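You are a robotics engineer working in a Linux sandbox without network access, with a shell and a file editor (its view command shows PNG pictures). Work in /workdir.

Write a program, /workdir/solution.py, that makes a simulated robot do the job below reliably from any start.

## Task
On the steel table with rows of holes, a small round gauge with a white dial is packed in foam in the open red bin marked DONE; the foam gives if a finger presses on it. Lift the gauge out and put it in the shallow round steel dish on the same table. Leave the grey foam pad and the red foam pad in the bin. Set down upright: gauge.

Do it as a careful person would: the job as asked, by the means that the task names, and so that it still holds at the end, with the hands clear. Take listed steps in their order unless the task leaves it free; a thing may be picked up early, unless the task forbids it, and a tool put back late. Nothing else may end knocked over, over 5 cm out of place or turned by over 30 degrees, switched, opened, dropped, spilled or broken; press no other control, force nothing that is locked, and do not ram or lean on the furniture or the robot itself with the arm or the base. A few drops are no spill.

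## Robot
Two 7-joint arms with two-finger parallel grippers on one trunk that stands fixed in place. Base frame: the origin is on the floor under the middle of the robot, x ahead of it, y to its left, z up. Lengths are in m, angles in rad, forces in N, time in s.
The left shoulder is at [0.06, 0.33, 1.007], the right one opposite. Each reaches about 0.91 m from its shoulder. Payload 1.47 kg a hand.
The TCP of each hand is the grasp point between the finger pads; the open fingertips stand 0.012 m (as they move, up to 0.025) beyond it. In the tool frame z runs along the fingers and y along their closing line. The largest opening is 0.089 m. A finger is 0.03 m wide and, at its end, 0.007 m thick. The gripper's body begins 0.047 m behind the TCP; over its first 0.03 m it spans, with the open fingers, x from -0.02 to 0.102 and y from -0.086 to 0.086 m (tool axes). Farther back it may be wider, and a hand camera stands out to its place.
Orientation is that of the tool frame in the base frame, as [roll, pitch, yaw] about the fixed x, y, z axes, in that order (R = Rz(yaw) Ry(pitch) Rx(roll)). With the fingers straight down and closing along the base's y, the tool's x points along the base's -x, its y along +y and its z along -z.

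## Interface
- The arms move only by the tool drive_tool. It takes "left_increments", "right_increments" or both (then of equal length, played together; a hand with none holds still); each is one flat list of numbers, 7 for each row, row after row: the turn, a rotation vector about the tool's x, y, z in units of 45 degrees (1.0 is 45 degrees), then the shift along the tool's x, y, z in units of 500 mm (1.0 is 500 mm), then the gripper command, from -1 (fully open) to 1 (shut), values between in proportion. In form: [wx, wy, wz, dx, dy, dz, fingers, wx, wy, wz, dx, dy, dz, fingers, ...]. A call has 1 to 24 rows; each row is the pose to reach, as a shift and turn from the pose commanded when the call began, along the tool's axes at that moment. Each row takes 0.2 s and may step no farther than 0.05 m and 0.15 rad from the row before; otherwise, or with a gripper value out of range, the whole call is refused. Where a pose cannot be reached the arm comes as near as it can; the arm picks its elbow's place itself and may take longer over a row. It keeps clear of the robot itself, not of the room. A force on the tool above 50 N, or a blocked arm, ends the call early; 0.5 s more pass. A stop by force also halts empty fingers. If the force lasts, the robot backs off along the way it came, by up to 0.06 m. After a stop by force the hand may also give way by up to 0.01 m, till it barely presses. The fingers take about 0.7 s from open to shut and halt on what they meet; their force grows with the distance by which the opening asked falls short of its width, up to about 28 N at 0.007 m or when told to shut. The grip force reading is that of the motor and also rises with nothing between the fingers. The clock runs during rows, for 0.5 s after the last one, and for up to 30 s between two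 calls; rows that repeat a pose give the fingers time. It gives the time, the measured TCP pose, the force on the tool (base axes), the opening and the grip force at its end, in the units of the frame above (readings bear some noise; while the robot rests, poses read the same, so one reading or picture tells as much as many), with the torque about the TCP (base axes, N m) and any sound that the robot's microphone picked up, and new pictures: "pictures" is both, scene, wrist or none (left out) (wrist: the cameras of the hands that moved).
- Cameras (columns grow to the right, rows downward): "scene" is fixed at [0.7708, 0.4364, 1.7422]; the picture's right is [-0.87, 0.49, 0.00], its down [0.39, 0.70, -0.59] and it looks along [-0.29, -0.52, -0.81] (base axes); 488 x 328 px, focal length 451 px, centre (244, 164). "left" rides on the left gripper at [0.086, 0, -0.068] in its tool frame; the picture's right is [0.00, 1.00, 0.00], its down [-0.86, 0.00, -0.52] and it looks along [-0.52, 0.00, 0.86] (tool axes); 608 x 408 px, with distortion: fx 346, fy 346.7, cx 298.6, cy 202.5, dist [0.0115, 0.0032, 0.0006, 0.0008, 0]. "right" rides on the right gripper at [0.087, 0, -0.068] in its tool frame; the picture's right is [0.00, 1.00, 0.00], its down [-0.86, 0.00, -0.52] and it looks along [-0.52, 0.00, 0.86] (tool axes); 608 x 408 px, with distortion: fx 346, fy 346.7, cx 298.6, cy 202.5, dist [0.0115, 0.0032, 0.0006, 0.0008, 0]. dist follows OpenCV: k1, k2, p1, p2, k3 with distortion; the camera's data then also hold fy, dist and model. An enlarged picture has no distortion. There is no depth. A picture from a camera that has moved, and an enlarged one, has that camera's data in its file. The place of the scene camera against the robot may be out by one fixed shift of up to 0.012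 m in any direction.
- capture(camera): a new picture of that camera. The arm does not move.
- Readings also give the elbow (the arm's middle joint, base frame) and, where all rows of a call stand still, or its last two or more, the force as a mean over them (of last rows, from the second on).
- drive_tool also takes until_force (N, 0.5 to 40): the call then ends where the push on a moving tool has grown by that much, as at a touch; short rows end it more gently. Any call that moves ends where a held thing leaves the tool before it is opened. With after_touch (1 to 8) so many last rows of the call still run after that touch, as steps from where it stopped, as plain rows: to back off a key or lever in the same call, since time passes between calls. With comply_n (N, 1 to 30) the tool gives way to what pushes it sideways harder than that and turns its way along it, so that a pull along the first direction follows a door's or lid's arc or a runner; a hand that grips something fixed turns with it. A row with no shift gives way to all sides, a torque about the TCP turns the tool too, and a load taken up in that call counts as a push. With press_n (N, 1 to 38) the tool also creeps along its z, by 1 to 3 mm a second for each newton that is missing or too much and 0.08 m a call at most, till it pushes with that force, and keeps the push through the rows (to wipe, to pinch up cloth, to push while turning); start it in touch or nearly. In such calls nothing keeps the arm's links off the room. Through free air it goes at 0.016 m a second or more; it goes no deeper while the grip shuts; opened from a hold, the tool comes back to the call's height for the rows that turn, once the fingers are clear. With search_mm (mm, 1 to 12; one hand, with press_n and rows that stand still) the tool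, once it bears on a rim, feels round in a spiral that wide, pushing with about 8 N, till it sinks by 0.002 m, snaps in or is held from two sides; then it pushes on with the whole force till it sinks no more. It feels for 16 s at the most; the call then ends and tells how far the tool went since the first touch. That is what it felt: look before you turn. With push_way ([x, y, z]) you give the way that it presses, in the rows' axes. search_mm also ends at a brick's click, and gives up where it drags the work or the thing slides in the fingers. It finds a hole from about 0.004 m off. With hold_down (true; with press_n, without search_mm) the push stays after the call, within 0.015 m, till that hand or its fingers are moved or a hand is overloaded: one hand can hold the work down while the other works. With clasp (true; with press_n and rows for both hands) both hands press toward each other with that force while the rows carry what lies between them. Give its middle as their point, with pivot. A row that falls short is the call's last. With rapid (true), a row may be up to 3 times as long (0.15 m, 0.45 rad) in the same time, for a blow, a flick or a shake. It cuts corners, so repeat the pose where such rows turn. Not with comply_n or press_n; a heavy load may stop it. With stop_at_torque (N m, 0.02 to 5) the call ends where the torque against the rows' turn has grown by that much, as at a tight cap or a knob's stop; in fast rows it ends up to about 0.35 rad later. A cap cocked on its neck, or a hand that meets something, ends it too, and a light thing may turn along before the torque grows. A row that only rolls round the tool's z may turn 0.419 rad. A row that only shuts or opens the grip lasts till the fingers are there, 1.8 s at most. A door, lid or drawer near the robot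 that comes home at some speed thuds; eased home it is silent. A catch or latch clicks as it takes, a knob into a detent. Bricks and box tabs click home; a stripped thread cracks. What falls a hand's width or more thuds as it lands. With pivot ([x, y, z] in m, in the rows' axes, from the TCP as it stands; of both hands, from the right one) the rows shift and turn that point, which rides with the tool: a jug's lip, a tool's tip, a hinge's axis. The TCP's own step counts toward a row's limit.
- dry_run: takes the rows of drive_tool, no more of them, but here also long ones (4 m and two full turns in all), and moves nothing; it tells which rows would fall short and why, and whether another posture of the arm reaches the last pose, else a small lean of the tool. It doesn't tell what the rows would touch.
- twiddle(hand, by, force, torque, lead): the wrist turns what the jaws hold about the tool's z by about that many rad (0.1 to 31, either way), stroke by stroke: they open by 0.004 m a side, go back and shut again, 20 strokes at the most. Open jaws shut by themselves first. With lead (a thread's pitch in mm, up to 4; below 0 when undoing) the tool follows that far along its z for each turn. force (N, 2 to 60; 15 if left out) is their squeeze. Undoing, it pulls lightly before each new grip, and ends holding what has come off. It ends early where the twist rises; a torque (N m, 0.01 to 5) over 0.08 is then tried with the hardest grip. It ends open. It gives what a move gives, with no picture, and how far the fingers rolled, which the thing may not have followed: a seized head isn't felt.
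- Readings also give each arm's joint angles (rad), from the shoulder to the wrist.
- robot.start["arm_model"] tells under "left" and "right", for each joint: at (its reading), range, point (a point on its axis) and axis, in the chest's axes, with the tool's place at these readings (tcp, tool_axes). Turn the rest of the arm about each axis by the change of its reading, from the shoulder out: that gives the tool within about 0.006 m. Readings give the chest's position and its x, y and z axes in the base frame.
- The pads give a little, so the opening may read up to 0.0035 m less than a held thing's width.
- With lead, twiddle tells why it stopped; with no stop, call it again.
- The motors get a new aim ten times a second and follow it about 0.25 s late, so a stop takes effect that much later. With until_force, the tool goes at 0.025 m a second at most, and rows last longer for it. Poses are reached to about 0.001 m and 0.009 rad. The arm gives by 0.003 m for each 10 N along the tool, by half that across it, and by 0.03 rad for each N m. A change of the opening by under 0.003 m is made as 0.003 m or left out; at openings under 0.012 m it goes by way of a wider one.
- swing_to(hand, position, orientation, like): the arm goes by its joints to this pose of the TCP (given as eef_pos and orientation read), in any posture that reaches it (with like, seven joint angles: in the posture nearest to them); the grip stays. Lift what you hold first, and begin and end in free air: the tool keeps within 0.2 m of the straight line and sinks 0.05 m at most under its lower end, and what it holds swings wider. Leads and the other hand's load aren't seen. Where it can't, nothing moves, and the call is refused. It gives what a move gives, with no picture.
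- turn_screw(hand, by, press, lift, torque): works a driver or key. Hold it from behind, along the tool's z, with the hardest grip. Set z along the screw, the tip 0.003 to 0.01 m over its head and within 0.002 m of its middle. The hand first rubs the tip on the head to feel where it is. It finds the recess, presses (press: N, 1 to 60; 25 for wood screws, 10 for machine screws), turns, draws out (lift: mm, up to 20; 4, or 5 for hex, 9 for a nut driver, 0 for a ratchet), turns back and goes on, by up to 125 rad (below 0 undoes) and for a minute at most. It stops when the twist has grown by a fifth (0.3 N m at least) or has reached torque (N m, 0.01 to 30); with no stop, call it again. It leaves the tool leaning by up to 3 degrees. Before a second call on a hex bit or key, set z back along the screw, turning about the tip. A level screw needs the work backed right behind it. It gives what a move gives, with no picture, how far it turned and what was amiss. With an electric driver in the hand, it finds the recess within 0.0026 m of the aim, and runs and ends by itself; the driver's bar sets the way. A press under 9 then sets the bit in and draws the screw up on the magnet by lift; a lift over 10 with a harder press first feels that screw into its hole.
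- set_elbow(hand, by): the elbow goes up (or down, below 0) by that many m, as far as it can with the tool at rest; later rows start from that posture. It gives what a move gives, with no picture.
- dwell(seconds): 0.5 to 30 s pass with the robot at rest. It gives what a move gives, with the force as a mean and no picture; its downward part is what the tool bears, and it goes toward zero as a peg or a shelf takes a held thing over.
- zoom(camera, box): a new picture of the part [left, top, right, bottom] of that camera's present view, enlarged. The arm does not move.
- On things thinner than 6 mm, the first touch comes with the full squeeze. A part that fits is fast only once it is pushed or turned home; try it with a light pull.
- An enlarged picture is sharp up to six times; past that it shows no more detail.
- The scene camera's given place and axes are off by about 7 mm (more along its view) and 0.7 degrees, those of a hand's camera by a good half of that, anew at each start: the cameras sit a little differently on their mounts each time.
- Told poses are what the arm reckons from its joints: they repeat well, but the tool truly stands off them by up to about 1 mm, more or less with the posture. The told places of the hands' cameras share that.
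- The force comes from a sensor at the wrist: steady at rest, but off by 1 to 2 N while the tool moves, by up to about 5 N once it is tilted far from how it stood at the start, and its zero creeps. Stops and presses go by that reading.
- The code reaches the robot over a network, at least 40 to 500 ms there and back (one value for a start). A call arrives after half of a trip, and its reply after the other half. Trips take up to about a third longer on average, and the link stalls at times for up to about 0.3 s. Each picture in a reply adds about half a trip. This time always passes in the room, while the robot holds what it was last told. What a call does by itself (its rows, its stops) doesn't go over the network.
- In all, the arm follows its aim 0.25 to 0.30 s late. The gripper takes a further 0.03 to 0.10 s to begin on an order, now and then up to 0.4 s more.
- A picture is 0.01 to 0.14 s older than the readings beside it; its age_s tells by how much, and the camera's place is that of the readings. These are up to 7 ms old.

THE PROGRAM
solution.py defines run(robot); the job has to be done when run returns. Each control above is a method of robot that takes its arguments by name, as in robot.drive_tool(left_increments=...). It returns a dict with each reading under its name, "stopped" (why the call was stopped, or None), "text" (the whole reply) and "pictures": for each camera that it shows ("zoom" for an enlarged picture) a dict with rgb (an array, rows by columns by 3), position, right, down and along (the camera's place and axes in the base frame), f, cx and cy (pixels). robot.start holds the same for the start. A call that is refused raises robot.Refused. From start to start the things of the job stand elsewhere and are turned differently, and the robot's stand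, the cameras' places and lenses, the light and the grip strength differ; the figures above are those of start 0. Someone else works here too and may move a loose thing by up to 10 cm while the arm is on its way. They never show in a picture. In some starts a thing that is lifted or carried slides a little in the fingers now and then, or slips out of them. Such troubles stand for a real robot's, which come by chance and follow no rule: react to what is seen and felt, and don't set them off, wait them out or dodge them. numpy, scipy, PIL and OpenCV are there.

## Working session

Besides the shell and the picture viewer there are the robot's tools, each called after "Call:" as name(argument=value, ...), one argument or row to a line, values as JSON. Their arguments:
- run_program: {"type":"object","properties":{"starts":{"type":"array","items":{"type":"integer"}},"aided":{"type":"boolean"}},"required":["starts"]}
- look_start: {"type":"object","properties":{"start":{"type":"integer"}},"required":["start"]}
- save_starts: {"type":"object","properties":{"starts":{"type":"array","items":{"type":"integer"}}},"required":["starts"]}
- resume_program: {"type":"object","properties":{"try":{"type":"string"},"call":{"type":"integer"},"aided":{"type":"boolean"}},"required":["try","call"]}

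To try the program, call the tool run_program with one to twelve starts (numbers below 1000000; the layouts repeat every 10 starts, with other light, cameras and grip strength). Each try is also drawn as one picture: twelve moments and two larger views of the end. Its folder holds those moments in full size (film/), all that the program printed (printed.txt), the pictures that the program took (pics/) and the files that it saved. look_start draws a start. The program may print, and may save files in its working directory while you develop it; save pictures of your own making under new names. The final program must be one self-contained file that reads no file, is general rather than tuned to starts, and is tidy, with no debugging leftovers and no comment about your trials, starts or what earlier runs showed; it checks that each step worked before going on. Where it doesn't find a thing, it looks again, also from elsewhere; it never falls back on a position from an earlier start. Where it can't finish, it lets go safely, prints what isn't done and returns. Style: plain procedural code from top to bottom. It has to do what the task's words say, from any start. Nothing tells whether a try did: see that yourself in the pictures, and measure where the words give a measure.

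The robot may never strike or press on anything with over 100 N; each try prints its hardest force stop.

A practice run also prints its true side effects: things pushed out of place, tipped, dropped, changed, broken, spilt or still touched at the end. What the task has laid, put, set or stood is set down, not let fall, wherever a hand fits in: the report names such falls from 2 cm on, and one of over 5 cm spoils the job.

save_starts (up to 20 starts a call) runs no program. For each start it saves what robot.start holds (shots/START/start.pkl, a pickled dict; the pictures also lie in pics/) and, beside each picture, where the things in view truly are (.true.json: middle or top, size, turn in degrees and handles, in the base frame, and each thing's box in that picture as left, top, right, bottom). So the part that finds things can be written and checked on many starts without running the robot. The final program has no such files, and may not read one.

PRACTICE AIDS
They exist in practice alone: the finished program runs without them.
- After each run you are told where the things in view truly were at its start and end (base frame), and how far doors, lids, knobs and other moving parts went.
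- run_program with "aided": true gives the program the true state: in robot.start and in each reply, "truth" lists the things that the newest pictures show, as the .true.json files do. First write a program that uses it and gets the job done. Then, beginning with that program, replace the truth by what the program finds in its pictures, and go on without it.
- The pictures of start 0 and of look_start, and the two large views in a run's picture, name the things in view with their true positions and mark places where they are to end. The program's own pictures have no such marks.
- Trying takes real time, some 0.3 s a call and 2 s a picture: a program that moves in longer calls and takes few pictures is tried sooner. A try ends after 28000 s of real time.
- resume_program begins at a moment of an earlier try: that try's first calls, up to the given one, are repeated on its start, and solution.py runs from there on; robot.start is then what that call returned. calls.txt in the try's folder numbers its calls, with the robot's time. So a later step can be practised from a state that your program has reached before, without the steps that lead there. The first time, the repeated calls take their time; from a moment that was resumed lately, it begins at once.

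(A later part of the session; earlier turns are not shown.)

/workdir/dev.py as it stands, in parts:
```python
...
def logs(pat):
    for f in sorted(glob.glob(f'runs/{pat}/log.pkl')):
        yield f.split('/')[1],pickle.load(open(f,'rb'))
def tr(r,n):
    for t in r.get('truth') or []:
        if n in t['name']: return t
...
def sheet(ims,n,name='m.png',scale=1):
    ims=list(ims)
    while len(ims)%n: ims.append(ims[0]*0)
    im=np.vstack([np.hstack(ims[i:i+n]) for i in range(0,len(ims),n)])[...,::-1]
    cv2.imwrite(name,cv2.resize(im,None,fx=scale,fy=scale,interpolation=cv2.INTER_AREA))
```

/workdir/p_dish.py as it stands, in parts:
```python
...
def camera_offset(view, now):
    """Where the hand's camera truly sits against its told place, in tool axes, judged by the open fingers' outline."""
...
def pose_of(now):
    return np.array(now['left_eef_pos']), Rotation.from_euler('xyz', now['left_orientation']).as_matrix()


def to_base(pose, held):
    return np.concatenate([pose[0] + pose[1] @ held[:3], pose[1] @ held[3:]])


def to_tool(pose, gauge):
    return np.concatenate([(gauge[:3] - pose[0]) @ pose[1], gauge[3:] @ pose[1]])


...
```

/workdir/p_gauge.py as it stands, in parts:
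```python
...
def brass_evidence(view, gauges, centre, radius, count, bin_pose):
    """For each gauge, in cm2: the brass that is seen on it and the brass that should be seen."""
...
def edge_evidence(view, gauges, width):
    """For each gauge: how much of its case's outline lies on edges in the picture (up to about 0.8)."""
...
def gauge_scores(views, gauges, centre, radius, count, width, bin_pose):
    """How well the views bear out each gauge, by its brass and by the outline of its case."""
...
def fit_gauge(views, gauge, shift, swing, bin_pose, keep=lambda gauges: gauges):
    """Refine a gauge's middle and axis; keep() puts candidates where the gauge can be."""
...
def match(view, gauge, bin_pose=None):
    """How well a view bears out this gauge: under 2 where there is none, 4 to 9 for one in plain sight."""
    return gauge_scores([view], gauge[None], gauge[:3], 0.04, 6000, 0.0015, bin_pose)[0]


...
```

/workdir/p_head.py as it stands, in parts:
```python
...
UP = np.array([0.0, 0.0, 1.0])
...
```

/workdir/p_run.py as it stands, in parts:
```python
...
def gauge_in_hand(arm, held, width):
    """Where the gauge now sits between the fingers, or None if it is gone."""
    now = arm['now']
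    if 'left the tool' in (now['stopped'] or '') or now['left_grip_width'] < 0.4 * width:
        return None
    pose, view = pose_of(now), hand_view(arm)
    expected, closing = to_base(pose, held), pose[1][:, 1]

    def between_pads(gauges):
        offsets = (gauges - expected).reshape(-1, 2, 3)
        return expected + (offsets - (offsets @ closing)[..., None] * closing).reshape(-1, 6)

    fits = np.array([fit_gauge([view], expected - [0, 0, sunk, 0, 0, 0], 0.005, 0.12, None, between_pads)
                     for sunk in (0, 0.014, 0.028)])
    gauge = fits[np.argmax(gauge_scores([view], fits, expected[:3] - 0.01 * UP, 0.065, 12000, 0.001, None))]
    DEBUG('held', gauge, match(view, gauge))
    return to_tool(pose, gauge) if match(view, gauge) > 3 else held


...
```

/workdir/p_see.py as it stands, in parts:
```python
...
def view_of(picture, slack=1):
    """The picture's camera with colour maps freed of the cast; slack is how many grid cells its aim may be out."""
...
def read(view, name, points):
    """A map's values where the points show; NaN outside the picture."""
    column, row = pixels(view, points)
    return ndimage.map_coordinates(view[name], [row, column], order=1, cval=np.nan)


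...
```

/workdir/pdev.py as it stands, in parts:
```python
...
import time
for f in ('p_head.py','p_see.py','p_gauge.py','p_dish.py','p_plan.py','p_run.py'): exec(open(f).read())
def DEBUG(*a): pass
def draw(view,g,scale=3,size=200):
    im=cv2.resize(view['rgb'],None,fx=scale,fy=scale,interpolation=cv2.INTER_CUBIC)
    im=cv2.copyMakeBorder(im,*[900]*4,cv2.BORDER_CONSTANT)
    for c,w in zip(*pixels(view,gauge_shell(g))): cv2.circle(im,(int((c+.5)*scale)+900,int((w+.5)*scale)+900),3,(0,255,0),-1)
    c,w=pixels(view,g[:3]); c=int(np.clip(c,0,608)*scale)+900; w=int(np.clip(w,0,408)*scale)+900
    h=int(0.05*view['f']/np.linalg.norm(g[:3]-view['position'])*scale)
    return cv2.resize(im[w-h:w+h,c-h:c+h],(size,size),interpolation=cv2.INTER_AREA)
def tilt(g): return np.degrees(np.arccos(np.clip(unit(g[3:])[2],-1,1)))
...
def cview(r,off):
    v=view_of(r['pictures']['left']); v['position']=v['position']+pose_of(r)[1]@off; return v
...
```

Call:
run_program(
  starts=[0,1,7],
  aided=true,
)

```text
start 0: the program ran to its end; ended at 47 s after 14 calls; force stops 0; side effects: none; picture: runs/011_start0/film.png
truly, at the start (base frame, m): screw-in compression gauge middle [0.53, 0.106, 0.933], turned -45.0 degrees; magnetic parts dish middle [0.744, 0.04, 0.914], turned -113.0 degrees; foam applicator middle [0.567, 0.143, 0.922]; scouring pad middle [0.494, 0.07, 0.915]; finished parts bin middle [0.53, 0.106, 0.937], turned -45.0 degrees
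truly, at the end (base frame, m): screw-in compression gauge middle [0.743, 0.041, 0.957], turned -36.0 degrees; magnetic parts dish middle [0.744, 0.04, 0.914], turned -113.0 degrees; foam applicator middle [0.569, 0.143, 0.922]; scouring pad middle [0.494, 0.07, 0.915]; finished parts bin middle [0.53, 0.106, 0.937], turned -45.0 degrees; red valve spring retainer middle [0.686, 0.304, 0.955], slid to -0.0 (shut 0.0, open 0.016); valve spring middle [0.686, 0.304, 0.917], turned -45.0 degrees
truly, parts that move: red valve spring retainer slides from 0 (shut) to 16 (open) mm: -0 at the start, -0 to -0 on the way, -0 at the end
The gauge stands upright in the dish.

start 1: the program ran to its end; ended at 79 s after 28 calls; force stops 0; side effects: none; picture: runs/011_start1/film.png
truly, at the start (base frame, m): screw-in compression gauge middle [0.424, 0.142, 0.933], turned -45.0 degrees; magnetic parts dish middle [0.687, 0.143, 0.914], turned -131.0 degrees; foam applicator middle [0.461, 0.178, 0.922]; scouring pad middle [0.387, 0.105, 0.915]; finished parts bin middle [0.424, 0.142, 0.937], turned -45.0 degrees; red valve spring retainer middle [0.58, 0.34, 0.955], slid to -0.0 (shut 0.0, open 0.016); valve spring middle [0.58, 0.34, 0.917], turned -45.0 degrees
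truly, at the end (base frame, m): screw-in compression gauge middle [0.682, 0.147, 0.957], turned -18.0 degrees; magnetic parts dish middle [0.687, 0.143, 0.914], turned -131.0 degrees; foam applicator middle [0.461, 0.178, 0.922]; scouring pad middle [0.388, 0.105, 0.915]; red valve spring retainer middle [0.58, 0.34, 0.955], slid to -0.0 (shut 0.0, open 0.016); valve spring middle [0.58, 0.34, 0.917], turned -45.0 degrees; finished parts bin middle [0.424, 0.142, 0.937], turned -45.0 degrees
truly, parts that move: red valve spring retainer slides from 0 (shut) to 16 (open) mm: -0 at the start, -0 to -0 on the way, -0 at the end
The gauge has slid to the fingertips; setting it back for a new grip.
The gauge stands upright in the dish.

start 7: the program ran to its end; ended at 48 s after 14 calls; force stops 0; side effects: none; picture: runs/011_start7/film.png
truly, at the start (base frame, m): screw-in compression gauge middle [0.495, 0.141, 0.933], turned -45.0 degrees; magnetic parts dish middle [0.707, 0.058, 0.914], turned 158.0 degrees; foam applicator middle [0.532, 0.178, 0.922]; scouring pad middle [0.458, 0.105, 0.915]; finished parts bin middle [0.495, 0.141, 0.937], turned -45.0 degrees; plush toy middle [0.63, -0.261, 1.315], turned -20.0 degrees; red valve spring retainer middle [0.651, 0.339, 0.955], slid to -0.0 (shut 0.0, open 0.016); valve spring middle [0.651, 0.339, 0.917], turned -45.0 degrees
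truly, at the end (base frame, m): screw-in compression gauge middle [0.707, 0.058, 0.957], turned -36.0 degrees; magnetic parts dish middle [0.707, 0.058, 0.914], turned 158.0 degrees; foam applicator middle [0.532, 0.176, 0.922]; scouring pad middle [0.459, 0.106, 0.915]; finished parts bin middle [0.495, 0.141, 0.937], turned -45.0 degrees; red valve spring retainer middle [0.651, 0.339, 0.955], slid to -0.0 (shut 0.0, open 0.016); plush toy middle [0.63, -0.261, 1.315], turned -20.0 degrees; valve spring middle [0.651, 0.339, 0.917], turned -45.0 degrees
truly, parts that move: red valve spring retainer slides from 0 (shut) to 16 (open) mm: -0 at the start, -0 to -0 on the way, -0 at the end
The gauge stands upright in the dish.
```

```bash
cd /workdir && for d in runs/011_*; do echo $d; cat $d/debug.txt; done; cat runs/011_start1/calls.txt | cut -c1-150
```

```text
runs/011_start0
seen t10 [0.531, 0.107, 0.931] tilt 4 [5.046, 5.426] ([1.0, 1.0, -2.0], 0)
plan t10 [0.53, 0.107, 0.931] tilt 0 z 0.951 lean 22 twist -10 beta 22 off [0.0, 0.0, 0.0] w 0.044 dish True ([-0.0, 1.0, -2.0], 0)
near t22 [0.535, 0.103, 0.93] tilt 9 [6.377, 0.001] ([5.0, -3.0, -3.0], 0)
held t32 [0.531, 0.106, 1.034] tilt 1 8.7 ([-0.0, -0.0, 0.0], 1)
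held t35 [0.687, 0.065, 1.029] tilt 0 8.769 ([-1.0, 0.0, 0.0], 1)
stop t42.3 stopped in row 10 (left hand): the force on the tool changed F [0.1, -0.5, 0.0]
held t42 [0.742, 0.041, 0.958] tilt 1 8.601 ([-1.0, 0.0, 1.0], 1)
touch t42 [0.742, 0.041, 0.958] tilt 1 [1.0, 0.001] ([-1.0, 0.0, 1.0], 1)
near t47 [0.743, 0.041, 0.956] tilt 2 [5.271, 0.0] ([0.0, 0.0, -1.0], 0)
runs/011_start1
seen t10 [0.425, 0.142, 0.933] tilt 5 [5.158, 4.963] ([1.0, -0.0, 0.0], 0)
plan t10 [0.423, 0.141, 0.933] tilt 0 z 0.953 lean 22 twist -9 beta 22 off [0.0, 0.0, 0.0] w 0.044 dish True ([-1.0, -1.0, 0.0], 0)
near t16 [0.429, 0.137, 0.931] tilt 8 [6.137, 0.001] ([5.0, -5.0, -2.0], 0)
held t25 [0.427, 0.138, 1.01] tilt 1 7.399 ([2.0, -2.0, -1.0], 0)
held t27 [0.422, 0.142, 1.031] tilt 0 7.504 ([2.0, -1.0, -0.0], 1)
stop t33.9 stopped in row 10 (left hand): the force on the tool changed F [0.4, -0.1, -0.2]
held t34 [0.441, 0.132, 0.947] tilt 47 1.316 ([18.0, -10.0, 14.0], 1)
touch t34 [0.424, 0.141, 0.933] tilt 1 [1.0, -0.0] ([1.0, -1.0, 0.0], 1)
seen t45 [0.423, 0.142, 0.934] tilt 5 [4.933, 5.198] ([0.0, -0.0, 1.0], 0)
plan t50 [0.422, 0.141, 0.934] tilt 0 z 0.954 lean 22 twist -9 beta 22 off [0.0, 0.0, 0.0] w 0.044 dish True ([-1.0, -1.0, 1.0], 0)
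held t63 [0.421, 0.142, 1.013] tilt 1 6.857 ([-1.0, -0.0, 2.0], 0)
held t67 [0.636, 0.156, 1.021] tilt 4 7.206 ([5.0, -2.0, -5.0], 2)
stop t74.8 stopped in row 12 (left hand): the force on the tool changed F [-0.3, 0.3, 0.3]
held t75 [0.687, 0.144, 0.953] tilt 3 7.177 ([5.0, -3.0, -4.0], 1)
touch t75 [0.687, 0.144, 0.953] tilt 3 [1.0, -0.005] ([5.0, -3.0, -4.0], 1)
near t79 [0.683, 0.146, 0.955] tilt 1 [5.447, 0.003] ([1.0, -1.0, -2.0], 0)
runs/011_start7
seen t12 [0.496, 0.143, 0.932] tilt 4 [5.187, 5.469] ([1.0, 2.0, -1.0], 0)
plan t12 [0.495, 0.142, 0.932] tilt 0 z 0.952 lean 28 twist -11 beta 28 off [0.0, 0.0, 0.0] w 0.044 dish True ([-0.0, 1.0, -1.0], 0)
near t19 [0.498, 0.14, 0.931] tilt 8 [4.375, 0.0] ([3.0, -1.0, -2.0], 0)
held t30 [0.495, 0.142, 1.035] tilt 0 8.6 ([-0.0, 1.0, -0.0], 1)
held t34 [0.651, 0.084, 1.028] tilt 1 8.741 ([-0.0, 2.0, -0.0], 1)
stop t42.5 stopped in row 10 (left hand): the force on the tool changed F [0.6, 0.4, 0.6]
held t42 [0.708, 0.06, 0.957] tilt 1 8.678 ([-0.0, 2.0, 0.0], 1)
touch t42 [0.708, 0.06, 0.957] tilt 1 [1.0, 0.0] ([-0.0, 2.0, 0.0], 1)
near t48 [0.71, 0.058, 0.952] tilt 1 [5.681, 0.002] ([3.0, -0.0, -5.0], 0)
1 3.2 s drive_tool
2 6.8 s drive_tool
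3 9.9 s drive_tool
4 13.6 s dry_run
5 15.8 s drive_tool
6 20.7 s drive_tool
7 22.4 s drive_tool
8 25.1 s drive_tool
9 25.6 s dry_run
10 27.0 s drive_tool
11 31.3 s drive_tool
12 33.9 s drive_tool
13 35.4 s drive_tool
14 38.0 s drive_tool
15 41.5 s drive_tool
16 44.6 s drive_tool
17 49.6 s drive_tool
18 51.5 s dry_run
19 54.3 s drive_tool
20 59.0 s drive_tool
21 60.7 s drive_tool
22 63.4 s drive_tool
23 64.0 s dry_run
24 67.3 s drive_tool
25 71.8 s drive_tool
26 74.8 s drive_tool
27 76.3 s drive_tool
28 79.1 s drive_tool
```

View /workdir/runs/011_start1/film.png

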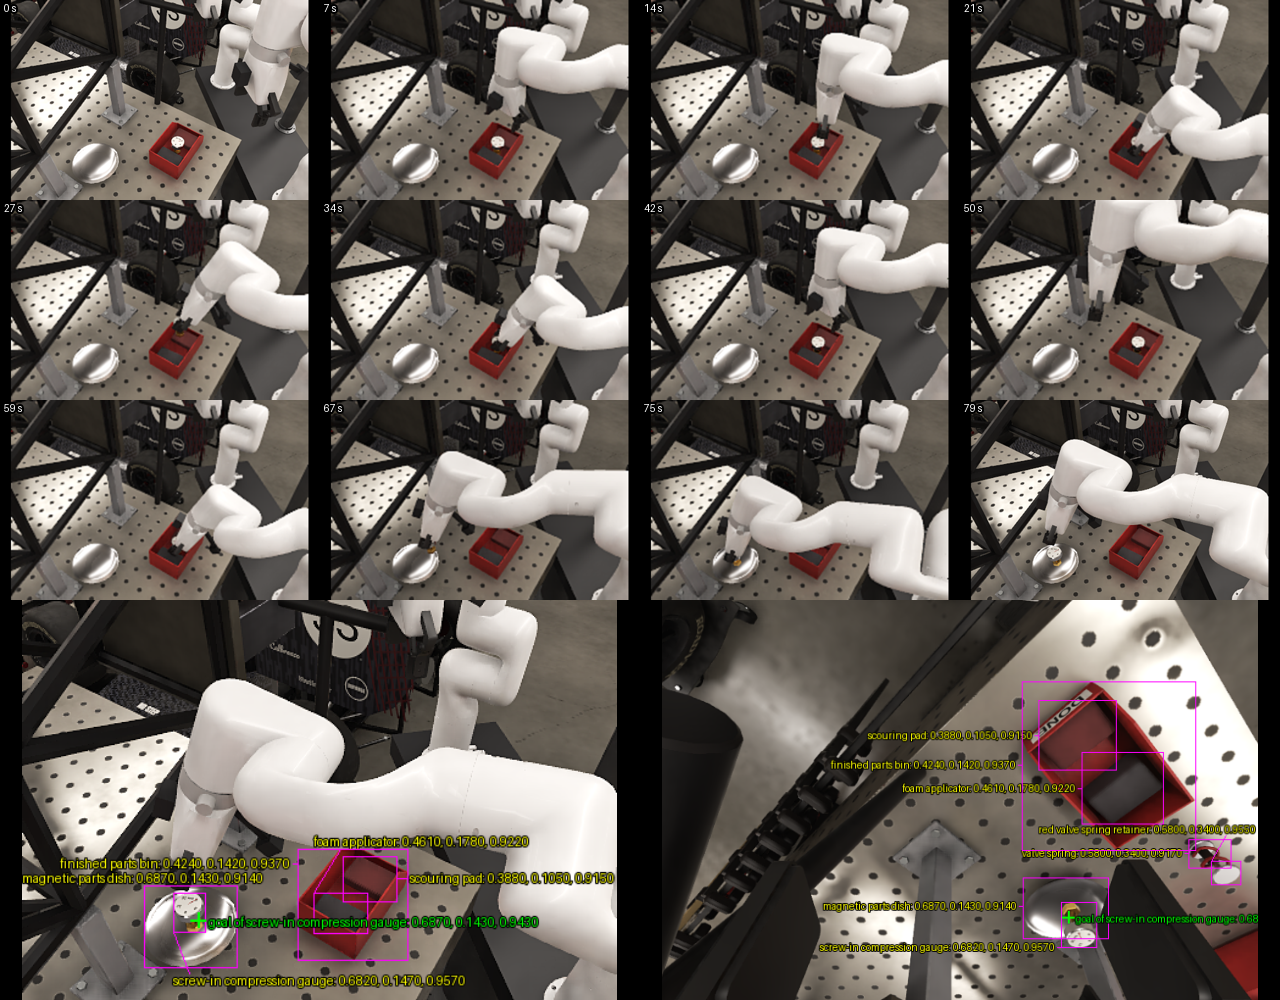

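Call:
run_program(
  starts=[2,4,5,9,20,21,22,23],
  aided=true,
)

```text
start 2: the program ran to its end; ended at 40 s after 14 calls; force stops 0; side effects: none; picture: runs/012_start2/film.png
truly, at the start (base frame, m): screw-in compression gauge middle [0.46, 0.106, 0.933], turned -45.0 degrees; magnetic parts dish middle [0.725, 0.106, 0.914], turned -95.0 degrees; foam applicator middle [0.496, 0.143, 0.922]; scouring pad middle [0.423, 0.07, 0.915]; finished parts bin middle [0.46, 0.106, 0.937], turned -45.0 degrees; red valve spring retainer middle [0.615, 0.304, 0.955], slid to -0.0 (shut 0.0, open 0.016); valve spring middle [0.615, 0.304, 0.917], turned -45.0 degrees
truly, at the end (base frame, m): screw-in compression gauge middle [0.727, 0.106, 0.957], turned -26.0 degrees; magnetic parts dish middle [0.725, 0.106, 0.914], turned -95.0 degrees; foam applicator middle [0.497, 0.143, 0.922]; scouring pad middle [0.423, 0.069, 0.915]; red valve spring retainer middle [0.615, 0.304, 0.955], slid to -0.0 (shut 0.0, open 0.016); valve spring middle [0.615, 0.304, 0.917], turned -45.0 degrees; finished parts bin middle [0.46, 0.106, 0.937], turned -45.0 degrees
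truly, parts that move: red valve spring retainer slides from 0 (shut) to 16 (open) mm: -0 at the start, -0 to -0 on the way, -0 at the end
The gauge stands upright in the dish.

start 4: the program ran to its end; ended at 39 s after 14 calls; force stops 0; side effects: none; picture: runs/012_start4/film.png
truly, at the start (base frame, m): screw-in compression gauge middle [0.46, 0.106, 0.933], turned -45.0 degrees; magnetic parts dish middle [0.681, 0.054, 0.914], turned -8.0 degrees; foam applicator middle [0.496, 0.143, 0.922]; scouring pad middle [0.423, 0.069, 0.915]; finished parts bin middle [0.46, 0.106, 0.937], turned -45.0 degrees; plush toy middle [0.595, -0.297, 1.315], turned -20.0 degrees; red valve spring retainer middle [0.615, 0.304, 0.955], slid to -0.0 (shut 0.0, open 0.016); valve spring middle [0.615, 0.304, 0.917], turned -45.0 degrees
truly, at the end (base frame, m): screw-in compression gauge middle [0.683, 0.055, 0.957], turned -36.0 degrees; magnetic parts dish middle [0.681, 0.054, 0.914], turned -8.0 degrees; foam applicator middle [0.497, 0.144, 0.922]; scouring pad middle [0.423, 0.069, 0.915]; finished parts bin middle [0.46, 0.106, 0.937], turned -45.0 degrees; red valve spring retainer middle [0.615, 0.304, 0.955], slid to -0.0 (shut 0.0, open 0.016); valve spring middle [0.615, 0.304, 0.917], turned -45.0 degrees; plush toy middle [0.595, -0.297, 1.315], turned -20.0 degrees
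truly, parts that move: red valve spring retainer slides from 0 (shut) to 16 (open) mm: -0 at the start, -0 to -0 on the way, -0 at the end
The gauge stands upright in the dish.

start 5: the program ran to its end; ended at 45 s after 14 calls; force stops 0; side effects: none; picture: runs/012_start5/film.png
truly, at the start (base frame, m): screw-in compression gauge middle [0.424, 0.142, 0.933], turned -45.0 degrees; magnetic parts dish middle [0.52, 0.021, 0.914], turned 125.0 degrees; foam applicator middle [0.461, 0.178, 0.922]; scouring pad middle [0.387, 0.105, 0.915]; finished parts bin middle [0.424, 0.142, 0.937], turned -45.0 degrees; red valve spring retainer middle [0.58, 0.34, 0.955], slid to -0.0 (shut 0.0, open 0.016); valve spring middle [0.58, 0.34, 0.917], turned -45.0 degrees
truly, at the end (base frame, m): screw-in compression gauge middle [0.518, 0.02, 0.957], turned -55.0 degrees; magnetic parts dish middle [0.52, 0.021, 0.914], turned 125.0 degrees; foam applicator middle [0.463, 0.179, 0.922]; scouring pad middle [0.388, 0.106, 0.915]; finished parts bin middle [0.424, 0.142, 0.937], turned -45.0 degrees
truly, parts that move: red valve spring retainer slides from 0 (shut) to 16 (open) mm: -0 at the start, -0 to -0 on the way, -0 at the end
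The gauge stands upright in the dish.

start 9: the program ran to its end; ended at 42 s after 14 calls; force stops 0; side effects: none; picture: runs/012_start9/film.png
truly, at the start (base frame, m): screw-in compression gauge middle [0.46, 0.106, 0.933], turned -45.0 degrees; magnetic parts dish middle [0.698, 0.2, 0.914], turned 120.0 degrees; foam applicator middle [0.496, 0.143, 0.922]; scouring pad middle [0.423, 0.069, 0.915]; finished parts bin middle [0.46, 0.106, 0.937], turned -45.0 degrees; red valve spring retainer middle [0.615, 0.304, 0.955], slid to -0.0 (shut 0.0, open 0.016); plush toy middle [0.595, -0.297, 1.315], turned -20.0 degrees; valve spring middle [0.615, 0.304, 0.917], turned -45.0 degrees
truly, at the end (base frame, m): screw-in compression gauge middle [0.698, 0.199, 0.957], turned -16.0 degrees; magnetic parts dish middle [0.698, 0.2, 0.914], turned 120.0 degrees; foam applicator middle [0.496, 0.143, 0.922]; scouring pad middle [0.425, 0.071, 0.915]; red valve spring retainer middle [0.615, 0.304, 0.955], slid to -0.0 (shut 0.0, open 0.016); valve spring middle [0.615, 0.304, 0.917], turned -45.0 degrees; finished parts bin middle [0.46, 0.106, 0.937], turned -45.0 degrees; plush toy middle [0.595, -0.297, 1.315], turned -20.0 degrees
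truly, parts that move: red valve spring retainer slides from 0 (shut) to 16 (open) mm: -0 at the start, -0 to -0 on the way, -0 at the end
The gauge stands upright in the dish.

start 20: the program ran to its end; ended at 45 s after 15 calls; force stops 0; side effects: none; picture: runs/012_start20/film.png
truly, at the start (base frame, m): screw-in compression gauge middle [0.53, 0.106, 0.933], turned -45.0 degrees; magnetic parts dish middle [0.744, 0.04, 0.914], turned -113.0 degrees; foam applicator middle [0.567, 0.143, 0.922]; scouring pad middle [0.494, 0.07, 0.915]; finished parts bin middle [0.53, 0.106, 0.937], turned -45.0 degrees; red valve spring retainer middle [0.686, 0.304, 0.955], slid to -0.0 (shut 0.0, open 0.016)
truly, at the end (base frame, m): screw-in compression gauge middle [0.732, 0.049, 0.957], turned -45.0 degrees; magnetic parts dish middle [0.744, 0.04, 0.914], turned -113.0 degrees; foam applicator middle [0.568, 0.143, 0.922]; scouring pad middle [0.494, 0.07, 0.915]; finished parts bin middle [0.53, 0.106, 0.937], turned -45.0 degrees; red valve spring retainer middle [0.686, 0.304, 0.955], slid to -0.0 (shut 0.0, open 0.016); valve spring middle [0.686, 0.304, 0.917], turned -45.0 degrees
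truly, parts that move: red valve spring retainer slides from 0 (shut) to 16 (open) mm: -0 at the start, -0 to -0 on the way, -0 at the end
The gauge stands upright in the dish.

start 21: the program ran to its end; ended at 46 s after 14 calls; force stops 0; side effects: none; picture: runs/012_start21/film.png
truly, at the start (base frame, m): screw-in compression gauge middle [0.424, 0.142, 0.933], turned -45.0 degrees; magnetic parts dish middle [0.687, 0.143, 0.914], turned -131.0 degrees; foam applicator middle [0.461, 0.178, 0.922]; scouring pad middle [0.387, 0.105, 0.915]; finished parts bin middle [0.424, 0.142, 0.937], turned -45.0 degrees; red valve spring retainer middle [0.58, 0.34, 0.955], slid to -0.0 (shut 0.0, open 0.016); valve spring middle [0.58, 0.34, 0.917], turned -45.0 degrees
truly, at the end (base frame, m): screw-in compression gauge middle [0.689, 0.146, 0.957], turned -25.0 degrees; magnetic parts dish middle [0.687, 0.143, 0.914], turned -131.0 degrees; foam applicator middle [0.462, 0.178, 0.922]; scouring pad middle [0.388, 0.105, 0.915]; red valve spring retainer middle [0.58, 0.34, 0.955], slid to -0.0 (shut 0.0, open 0.016); valve spring middle [0.58, 0.34, 0.917], turned -45.0 degrees; finished parts bin middle [0.424, 0.142, 0.937], turned -45.0 degrees
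truly, parts that move: red valve spring retainer slides from 0 (shut) to 16 (open) mm: -0 at the start, -0 to -0 on the way, -0 at the end
The gauge stands upright in the dish.

start 22: the program ran to its end; ended at 43 s after 16 calls; force stops 0; side effects: none; picture: runs/012_start22/film.png
truly, at the start (base frame, m): screw-in compression gauge middle [0.46, 0.106, 0.933], turned -45.0 degrees; magnetic parts dish middle [0.725, 0.106, 0.914], turned -95.0 degrees; foam applicator middle [0.496, 0.143, 0.922]; scouring pad middle [0.423, 0.07, 0.915]; finished parts bin middle [0.46, 0.106, 0.937], turned -45.0 degrees; red valve spring retainer middle [0.615, 0.304, 0.955], slid to -0.0 (shut 0.0, open 0.016); valve spring middle [0.615, 0.304, 0.917], turned -45.0 degrees
truly, at the end (base frame, m): screw-in compression gauge middle [0.716, 0.109, 0.957], turned -37.0 degrees; magnetic parts dish middle [0.725, 0.106, 0.914], turned -95.0 degrees; foam applicator middle [0.497, 0.142, 0.922]; scouring pad middle [0.423, 0.07, 0.915]; red valve spring retainer middle [0.615, 0.304, 0.955], slid to -0.0 (shut 0.0, open 0.016); valve spring middle [0.615, 0.304, 0.917], turned -45.0 degrees; finished parts bin middle [0.46, 0.106, 0.937], turned -45.0 degrees
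truly, parts that move: red valve spring retainer slides from 0 (shut) to 16 (open) mm: -0 at the start, -0 to -0 on the way, -0 at the end
The gauge stands upright in the dish.

start 23: the program ran to its end; ended at 41 s after 14 calls; force stops 0; side effects: none; picture: runs/012_start23/film.png
truly, at the start (base frame, m): screw-in compression gauge middle [0.495, 0.071, 0.933], turned -45.0 degrees; magnetic parts dish middle [0.712, 0.005, 0.914], turned -88.0 degrees; foam applicator middle [0.532, 0.107, 0.922]; scouring pad middle [0.458, 0.034, 0.915]; finished parts bin middle [0.495, 0.071, 0.937], turned -45.0 degrees; red valve spring retainer middle [0.651, 0.269, 0.955], slid to -0.0 (shut 0.0, open 0.016); valve spring middle [0.651, 0.269, 0.917], turned -45.0 degrees
truly, at the end (base frame, m): screw-in compression gauge middle [0.712, 0.006, 0.957], turned -37.0 degrees; magnetic parts dish middle [0.712, 0.005, 0.914], turned -88.0 degrees; foam applicator middle [0.532, 0.105, 0.922]; scouring pad middle [0.458, 0.034, 0.915]; finished parts bin middle [0.495, 0.071, 0.937], turned -45.0 degrees; red valve spring retainer middle [0.651, 0.269, 0.955], slid to -0.0 (shut 0.0, open 0.016); valve spring middle [0.651, 0.269, 0.917], turned -45.0 degrees
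truly, parts that move: red valve spring retainer slides from 0 (shut) to 16 (open) mm: -0 at the start, -0 to -0 on the way, -0 at the end
The gauge stands upright in the dish.
```

```bash
cd /workdir && for d in runs/012_*; do echo $d; grep -E "^(plan|held|touch|dry|stop)" $d/debug.txt | cut -c1-140; done
```

```text
runs/012_start2
plan t10 [0.459, 0.106, 0.933] tilt 0 z 0.953 lean 28 twist -6 beta 28 off [0.0, 0.0, 0.0] w 0.044 dish True ([-1.0, 0.0, -0.0], 0)
held t25 [0.46, 0.107, 1.033] tilt 0 9.105 ([-0.0, 0.0, 0.0], 0)
held t29 [0.672, 0.128, 1.028] tilt 0 8.844 ([-0.0, 1.0, -0.0], 1)
stop t35.8 stopped in row 9 (left hand): the force on the tool changed  F [0.6, 0.0, -0.2]
held t36 [0.727, 0.107, 0.957] tilt 1 8.99 ([-0.0, 1.0, 0.0], 0)
touch t36 [0.727, 0.107, 0.957] tilt 1 [1.0, 0.0] ([-0.0, 1.0, 0.0], 0)
runs/012_start20
plan t11 [0.53, 0.106, 0.934] tilt 0 z 0.954 lean 22 twist 1 beta 22 off [0.0, 0.0, 0.0] w 0.044 dish True ([-0.0, -0.0, 1.0], 0)
held t28 [0.53, 0.107, 1.034] tilt 0 8.828 ([-1.0, 0.0, 2.0], 1)
dry left hand would fall short: row 4 (row 4: joint 1 at its end (1 is at the shoulder); short by 0.005 m and 0.0 rad; another posture of th
held t32 [0.678, 0.072, 1.028] tilt 0 8.328 ([-1.0, -0.0, 1.0], 1)
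stop t39.8 stopped in row 10 (left hand): the force on the tool changed F [-0.1, 0.4, 0.1]
held t40 [0.732, 0.049, 0.958] tilt 0 8.136 ([-1.0, 0.0, 1.0], 1)
touch t40 [0.732, 0.049, 0.958] tilt 0 [1.0, 0.001] ([-1.0, 0.0, 1.0], 1)
runs/012_start21
plan t12 [0.424, 0.142, 0.932] tilt 0 z 0.952 lean 22 twist -7 beta 22 off [0.0, 0.0, 0.0] w 0.044 dish True ([0.0, 0.0, -1.0], 0)
held t28 [0.425, 0.142, 1.03] tilt 1 8.758 ([-0.0, 0.0, 0.0], 1)
held t33 [0.627, 0.164, 1.027] tilt 1 8.124 ([-2.0, -0.0, 2.0], 1)
stop t40.8 stopped in row 9 (left hand): the force on the tool changed  F [0.3, 0.3, -0.1]
held t41 [0.686, 0.146, 0.959] tilt 1 7.813 ([-3.0, 0.0, 2.0], 1)
touch t41 [0.686, 0.146, 0.959] tilt 1 [1.0, 0.002] ([-3.0, 0.0, 2.0], 1)
runs/012_start22
plan t11 [0.459, 0.106, 0.931] tilt 0 z 0.951 lean 28 twist -4 beta 28 off [0.0, 0.0, 0.0] w 0.044 dish True ([-1.0, -0.0, -2.0], 0)
held t25 [0.47, 0.101, 1.027] tilt 13 9.774 ([10.0, -6.0, -8.0], 0)
held t29 [0.667, 0.124, 1.027] tilt 5 9.183 ([15.0, -4.0, -6.0], 13)
held t31 [0.663, 0.126, 1.029] tilt 1 9.308 ([14.0, -6.0, -4.0], 18)
stop t38.6 stopped in row 11 (left hand): the force on the tool changed F [0.1, -0.4, -0.6]
held t39 [0.722, 0.107, 0.956] tilt 2 10.095 ([14.0, -6.0, -4.0], 18)
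touch t39 [0.722, 0.107, 0.956] tilt 2 [1.0, -0.002] ([14.0, -6.0, -4.0], 18)
runs/012_start23
plan t10 [0.494, 0.07, 0.932] tilt 0 z 0.952 lean 28 twist -4 beta 28 off [0.0, 0.0, 0.0] w 0.044 dish True ([-1.0, -1.0, -1.0], 0)
held t26 [0.493, 0.071, 1.034] tilt 1 8.733 ([-1.0, 1.0, 1.0], 0)
held t29 [0.657, 0.031, 1.028] tilt 0 8.939 ([-1.0, 0.0, 0.0], 1)
stop t36.9 stopped in row 10 (left hand): the force on the tool changed F [0.1, -0.4, 0.2]
held t37 [0.712, 0.006, 0.957] tilt 1 8.863 ([0.0, -0.0, 0.0], 1)
touch t37 [0.712, 0.006, 0.957] tilt 1 [1.0, 0.0] ([0.0, -0.0, 0.0], 1)
runs/012_start4
plan t10 [0.459, 0.105, 0.933] tilt 0 z 0.953 lean 22 twist -5 beta 22 off [0.0, 0.0, 0.0] w 0.044 dish True ([-1.0, -1.0, -0.0], 0)
held t24 [0.458, 0.106, 1.034] tilt 0 8.36 ([-1.0, 1.0, 1.0], 1)
held t28 [0.626, 0.078, 1.024] tilt 0 7.785 ([-2.0, 0.0, 2.0], 0)
stop t34.9 stopped in row 10 (left hand): the force on the tool changed F [0.0, 0.0, 0.0]
held t35 [0.68, 0.056, 0.959] tilt 1 7.949 ([-3.0, 1.0, 2.0], 0)
touch t35 [0.68, 0.056, 0.959] tilt 1 [1.0, 0.002] ([-3.0, 1.0, 2.0], 0)
runs/012_start5
plan t12 [0.424, 0.142, 0.93] tilt 0 z 0.950 lean 10 twist 3 beta 10 off [0.0, 0.0, 0.0] w 0.044 dish True ([0.0, -0.0, -3.0], 0)
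held t28 [0.423, 0.142, 1.037] tilt 0 6.722 ([-2.0, 2.0, 2.0], 2)
held t32 [0.47, 0.055, 1.028] tilt 1 5.919 ([-1.0, 1.0, 1.0], 1)
stop t40.0 stopped in row 9 (left hand): the force on the tool changed  F [-0.1, -0.2, -0.6]
held t40 [0.52, 0.021, 0.957] tilt 0 6.886 ([1.0, -0.0, 0.0], 1)
touch t40 [0.52, 0.021, 0.957] tilt 0 [1.0, 0.0] ([1.0, -0.0, 0.0], 1)
runs/012_start9
plan t10 [0.459, 0.104, 0.932] tilt 0 z 0.952 lean 22 twist -5 beta 22 off [0.0, 0.0, 0.0] w 0.044 dish True ([-1.0, -2.0, -1.0], 0)
held t26 [0.461, 0.106, 1.027] tilt 1 7.505 ([1.0, -0.0, 1.0], 1)
held t30 [0.637, 0.211, 1.027] tilt 1 7.891 ([1.0, 0.0, 1.0], 0)
stop t37.4 stopped in row 11 (left hand): the force on the tool changed F [0.2, 0.1, 0.1]
held t37 [0.698, 0.199, 0.958] tilt 1 8.489 ([-0.0, -0.0, 1.0], 0)
touch t37 [0.698, 0.199, 0.958] tilt 1 [1.0, 0.001] ([-0.0, -0.0, 1.0], 0)
```

```bash
cd /workdir && cat > t3.py <<'EOF'
exec(open('pdev.py').read())
n,L=next(logs('012_start22'))
off,fit=camera_offset(view_of(L[0]['pictures']['left']),L[0]); print(off,fit)
ims=[]
for r in L:
    if 'left' in (r.get('pictures') or {}) and r['left_grip_width']<0.05:
        v=cview(r,off); T=tr(r,'gauge'); print(r['clock'],T['centre'],T['tilt'],match(v,np.r_[T['centre'],UP]))
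        b=np.uint8((v['brass']+1)*127)
        ims.append(np.hstack([v['rgb'],np.dstack([b]*3)]))
sheet(ims[:2],1)
EOF
python t3.py
```

```text
[-0.00282701 -0.00013852  0.00558123] 0.5395444
25.3 [0.46, 0.107, 1.035] 0 8.528885107681756
28.9 [0.652, 0.128, 1.033] 13 5.536257063342448
30.9 [0.649, 0.132, 1.033] 18 4.854174945442357
38.6 [0.708, 0.113, 0.96] 18 5.035283543851977
```

View /workdir/m.png

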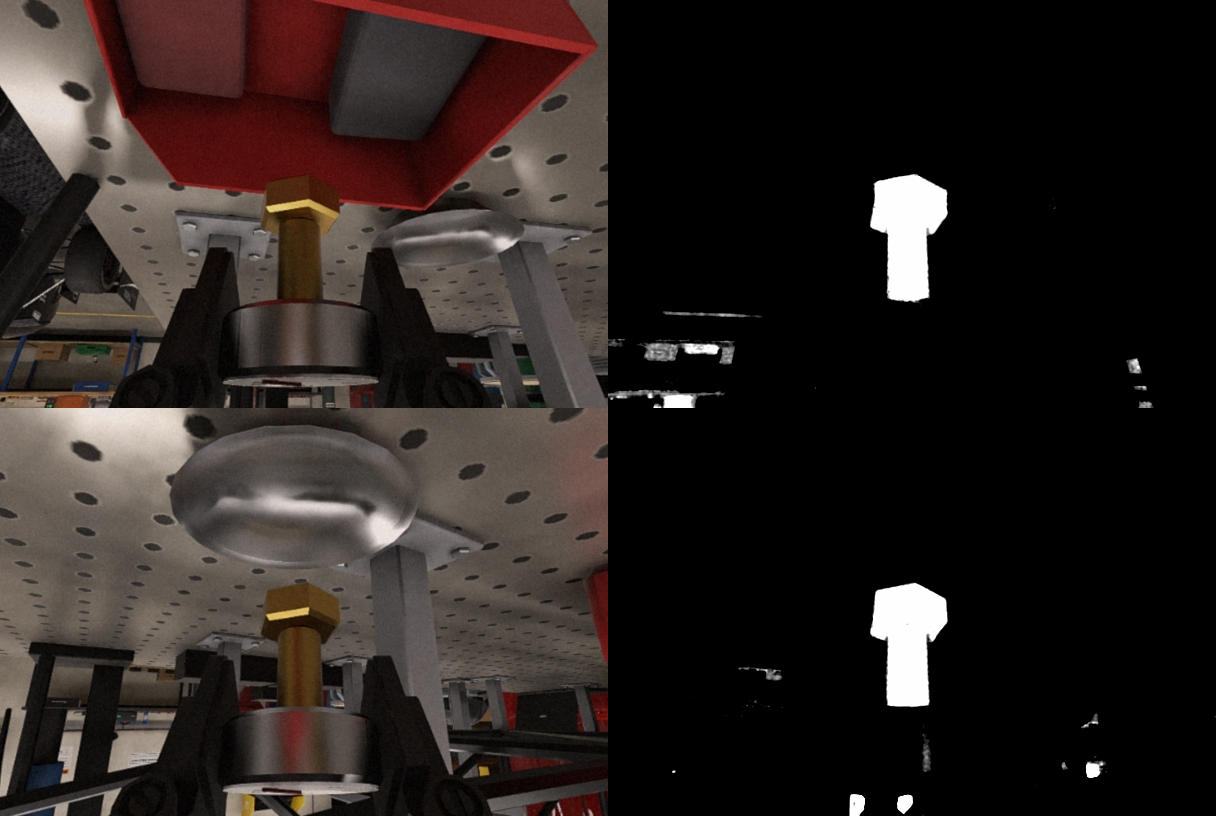

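```bash
cd /workdir && cat > t3.py <<'EOF'
exec(open('pdev.py').read())
n,L=next(logs('012_start22'))
for r in L:
    if 'left' in (r.get('pictures') or {}) and r['left_grip_width']>0.086:
        print(r['clock'],*[np.round(a,4) for a in camera_offset(view_of(r['pictures']['left']),r)])
off,fit=max((camera_offset(view_of(r['pictures']['left']),r) for r in L if 'left' in (r.get('pictures') or {}) and r['left_grip_width']>0.086),key=lambda a:a[1])
r=[r for r in L if abs(r['clock']-25.3)<.06][0]
v=cview(r,off); T=tr(r,'gauge'); g0=np.r_[T['centre'],UP]
pose=pose_of(r); cl=pose[1][:,1]
ims=[]
for deg in (-15,-10,-5,0,5,10,15):
    ax=Rotation.from_rotvec(np.radians(deg)*cl).apply(UP)
    g=np.r_[g0[:3]+0.02*UP-0.02*ax,ax]
    def keep(G):
        d=G[:,:3]-g[:3]; d-=np.outer(d@cl,cl); return np.hstack([g[:3]+d,np.tile(ax,(len(G),1))])
    f=fit_gauge([v],g,0.004,0.001,None,keep)
    seen,due=brass_evidence(v,f[None],g0[:3],0.05,20000,None)
    print(deg,((f[:3]+.02*f[3:]-g0[:3]-.02*UP)*1e3).round(1),(2*seen-due).round(2),(6*edge_evidence(v,f[None],0.001)).round(2),(6*edge_evidence(v,f[None],0.0005)).round(2),match(v,f).round(2))
    if deg in(-15,0,15): ims.append(draw(v,f,3,420))
sheet(ims,3)
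EOF
python t3.py
```

```text
0.0 [-0.0028 -0.0001  0.0056] 0.5395
3.5 [-0.0016  0.0001  0.0052] 0.5993
7.4 [-0.0024  0.0004  0.0054] 0.8572
10.6 [-0.0017  0.0002  0.0052] 0.8042
-15 [  3.8  -2.4 -10.4] [3.9] [1.7] [0.5] 6.6
-10 [-4.7  3.1  3.8] [4.26] [1.6] [0.83] 5.58
-5 [-2.9  1.9  1.8] [5.2] [1.56] [0.64] 6.37
0 [-0.1  0.1 -0.4] [5.84] [3.] [1.39] 8.65
5 [ 8.8 -5.8 -4.6] [5.76] [1.62] [0.87] 8.62
10 [ 8.9 -5.9 -4.3] [5.62] [1.79] [1.05] 8.16
15 [14.7 -9.7 -9. ] [5.49] [2.63] [1.82] 9.83
```

View /workdir/m.png

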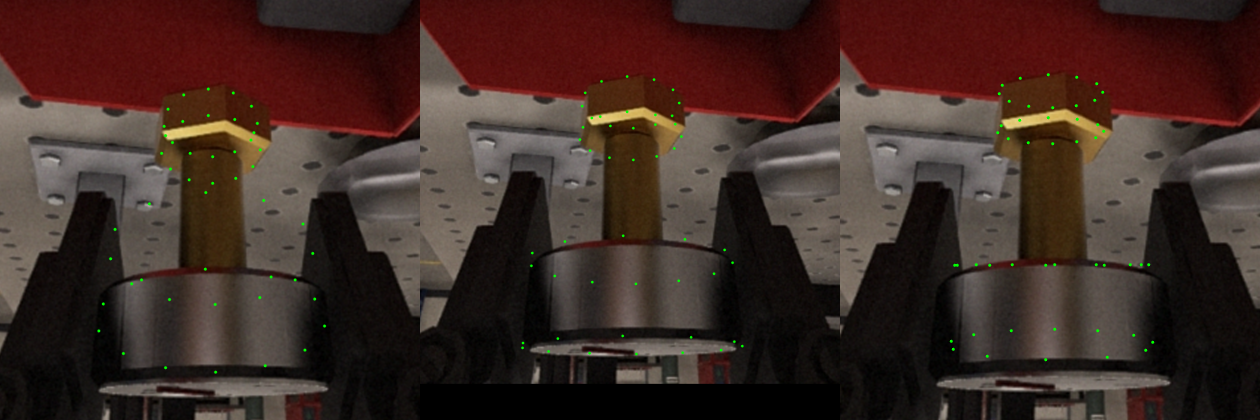

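```bash
cd /workdir && python - <<'EOF'
s=open('p_run.py').read()
old=s[s.index("    fits = np.array([fit_gauge([view], expected - [0, 0, sunk"):s.index("    DEBUG('held'")]
new='''    def best(starts):
        """Fit from each start with its axis kept; turning and shifting sideways need more proof than sinking."""
        fits = np.array([fit_gauge([view], start, 0.004, 0.0, None, between_pads) for start in starts])
        doubt = 3 * np.linalg.norm(fits[:, 3:] - expected[3:], axis=1) + 50 * np.linalg.norm(fits[:, :2] - expected[:2], axis=1)
        return fits[np.argmax(gauge_scores([view], fits, expected[:3] - 0.01 * UP, 0.065, 12000, 0.001, None) - doubt)]

    gauge = best([expected - [0, 0, sunk, 0, 0, 0] for sunk in (0, 0.012, 0.024)])
    turned = Rotation.from_rotvec(np.outer([-0.45, -0.3, -0.15, 0, 0.15, 0.3, 0.45], closing)).apply(gauge[3:])
    gauge = best([np.concatenate([gauge[:3] + 0.02 * (gauge[3:] - axis), axis]) for axis in turned])
'''
s=s.replace(old,new)
open('p_run.py','w').write(s)
EOF
cat > t2.py <<'EOF'
exec(open('pdev.py').read())
import sys
from multiprocessing import Pool
def work(a):
    n,L=a
    off,fit=max((camera_offset(view_of(r['pictures']['left']),r) for r in L[:5] if 'left' in (r.get('pictures') or {}) and r['left_grip_width']>0.086),key=lambda a:a[1])
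    out=[]; held=None; g=None
    for r in L:
        T=tr(r,'gauge'); 
        if r['left_grip_width']>0.05:
            held=None
            if T: g=np.r_[T['centre'],UP]
            continue
        if held is None:
            held=to_tool(pose_of(r),g); held[1]=held[4]=0
        if 'left' in (r.get('pictures') or {}) and T and T['tilt']<4 and r['left_grip_width']>0.04 and 'left the' not in (r['stopped'] or ''):
            row=[]
            for deg in DEGS:
                h=held.copy(); R=Rotation.from_rotvec([0,np.radians(deg),0]); c=h[:3]+.02*h[3:]; h[3:]=R.apply(h[3:]); h[:3]=c-.02*h[3:]
                arm={'now':r,'offset':off,'offset_fit':1}
                t0=time.time(); f=to_base(pose_of(r),gauge_in_hand(arm,h,0.044)); dt=time.time()-t0
                row.append((np.linalg.norm(f[:3]-T['centre'])*1e3,tilt(f)))
            out.append((n,r['clock'],(to_base(pose_of(r),held)[2]-T['centre'][2])*1e3,row,dt))
    return out
DEGS=[float(a) for a in sys.argv[1:]] or [0]
A=[a for p in ('006_*','008_*','011_*','012_*') for a in logs(p)]
with Pool(4) as P: R=[x for o in P.map(work,A) for x in o]
E=np.array([r[3] for r in R]); print(len(R),'time',np.mean([r[4] for r in R]).round(2))
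for k,d in enumerate(DEGS): print(d,'pos p50/90/max',np.percentile(E[:,k,0],[50,90,100]).round(1),'tilt',np.percentile(E[:,k,1],[50,90,100]).round(1))
for r in R:
    if r[3][0][0]>5 or r[3][0][1]>4: print(r[0],r[1],'slid',round(r[2]),np.round(r[3],0).tolist())
EOF
nproc; OMP_NUM_THREADS=1 OPENBLAS_NUM_THREADS=1 python t2.py 0 12 -12 25 -25
```

```text
2
76 time 1.99
0.0 pos p50/90/max [ 1.6  2.7 21.7] tilt [0.3 0.8 1.6]
12.0 pos p50/90/max [ 5.5 10.7 22.8] tilt [ 3.5 11.5 13.1]
-12.0 pos p50/90/max [ 2.6  8.1 22.2] tilt [ 3.4  5.3 13.8]
25.0 pos p50/90/max [ 1.9  9.3 25.6] tilt [ 0.8  8.7 25.6]
-25.0 pos p50/90/max [ 1.3  2.  24.5] tilt [ 0.9  1.3 26.1]
011_start1 33.9 slid 22 [[22.0, 1.0], [23.0, 11.0], [22.0, 13.0], [26.0, 24.0], [25.0, 26.0]]
```

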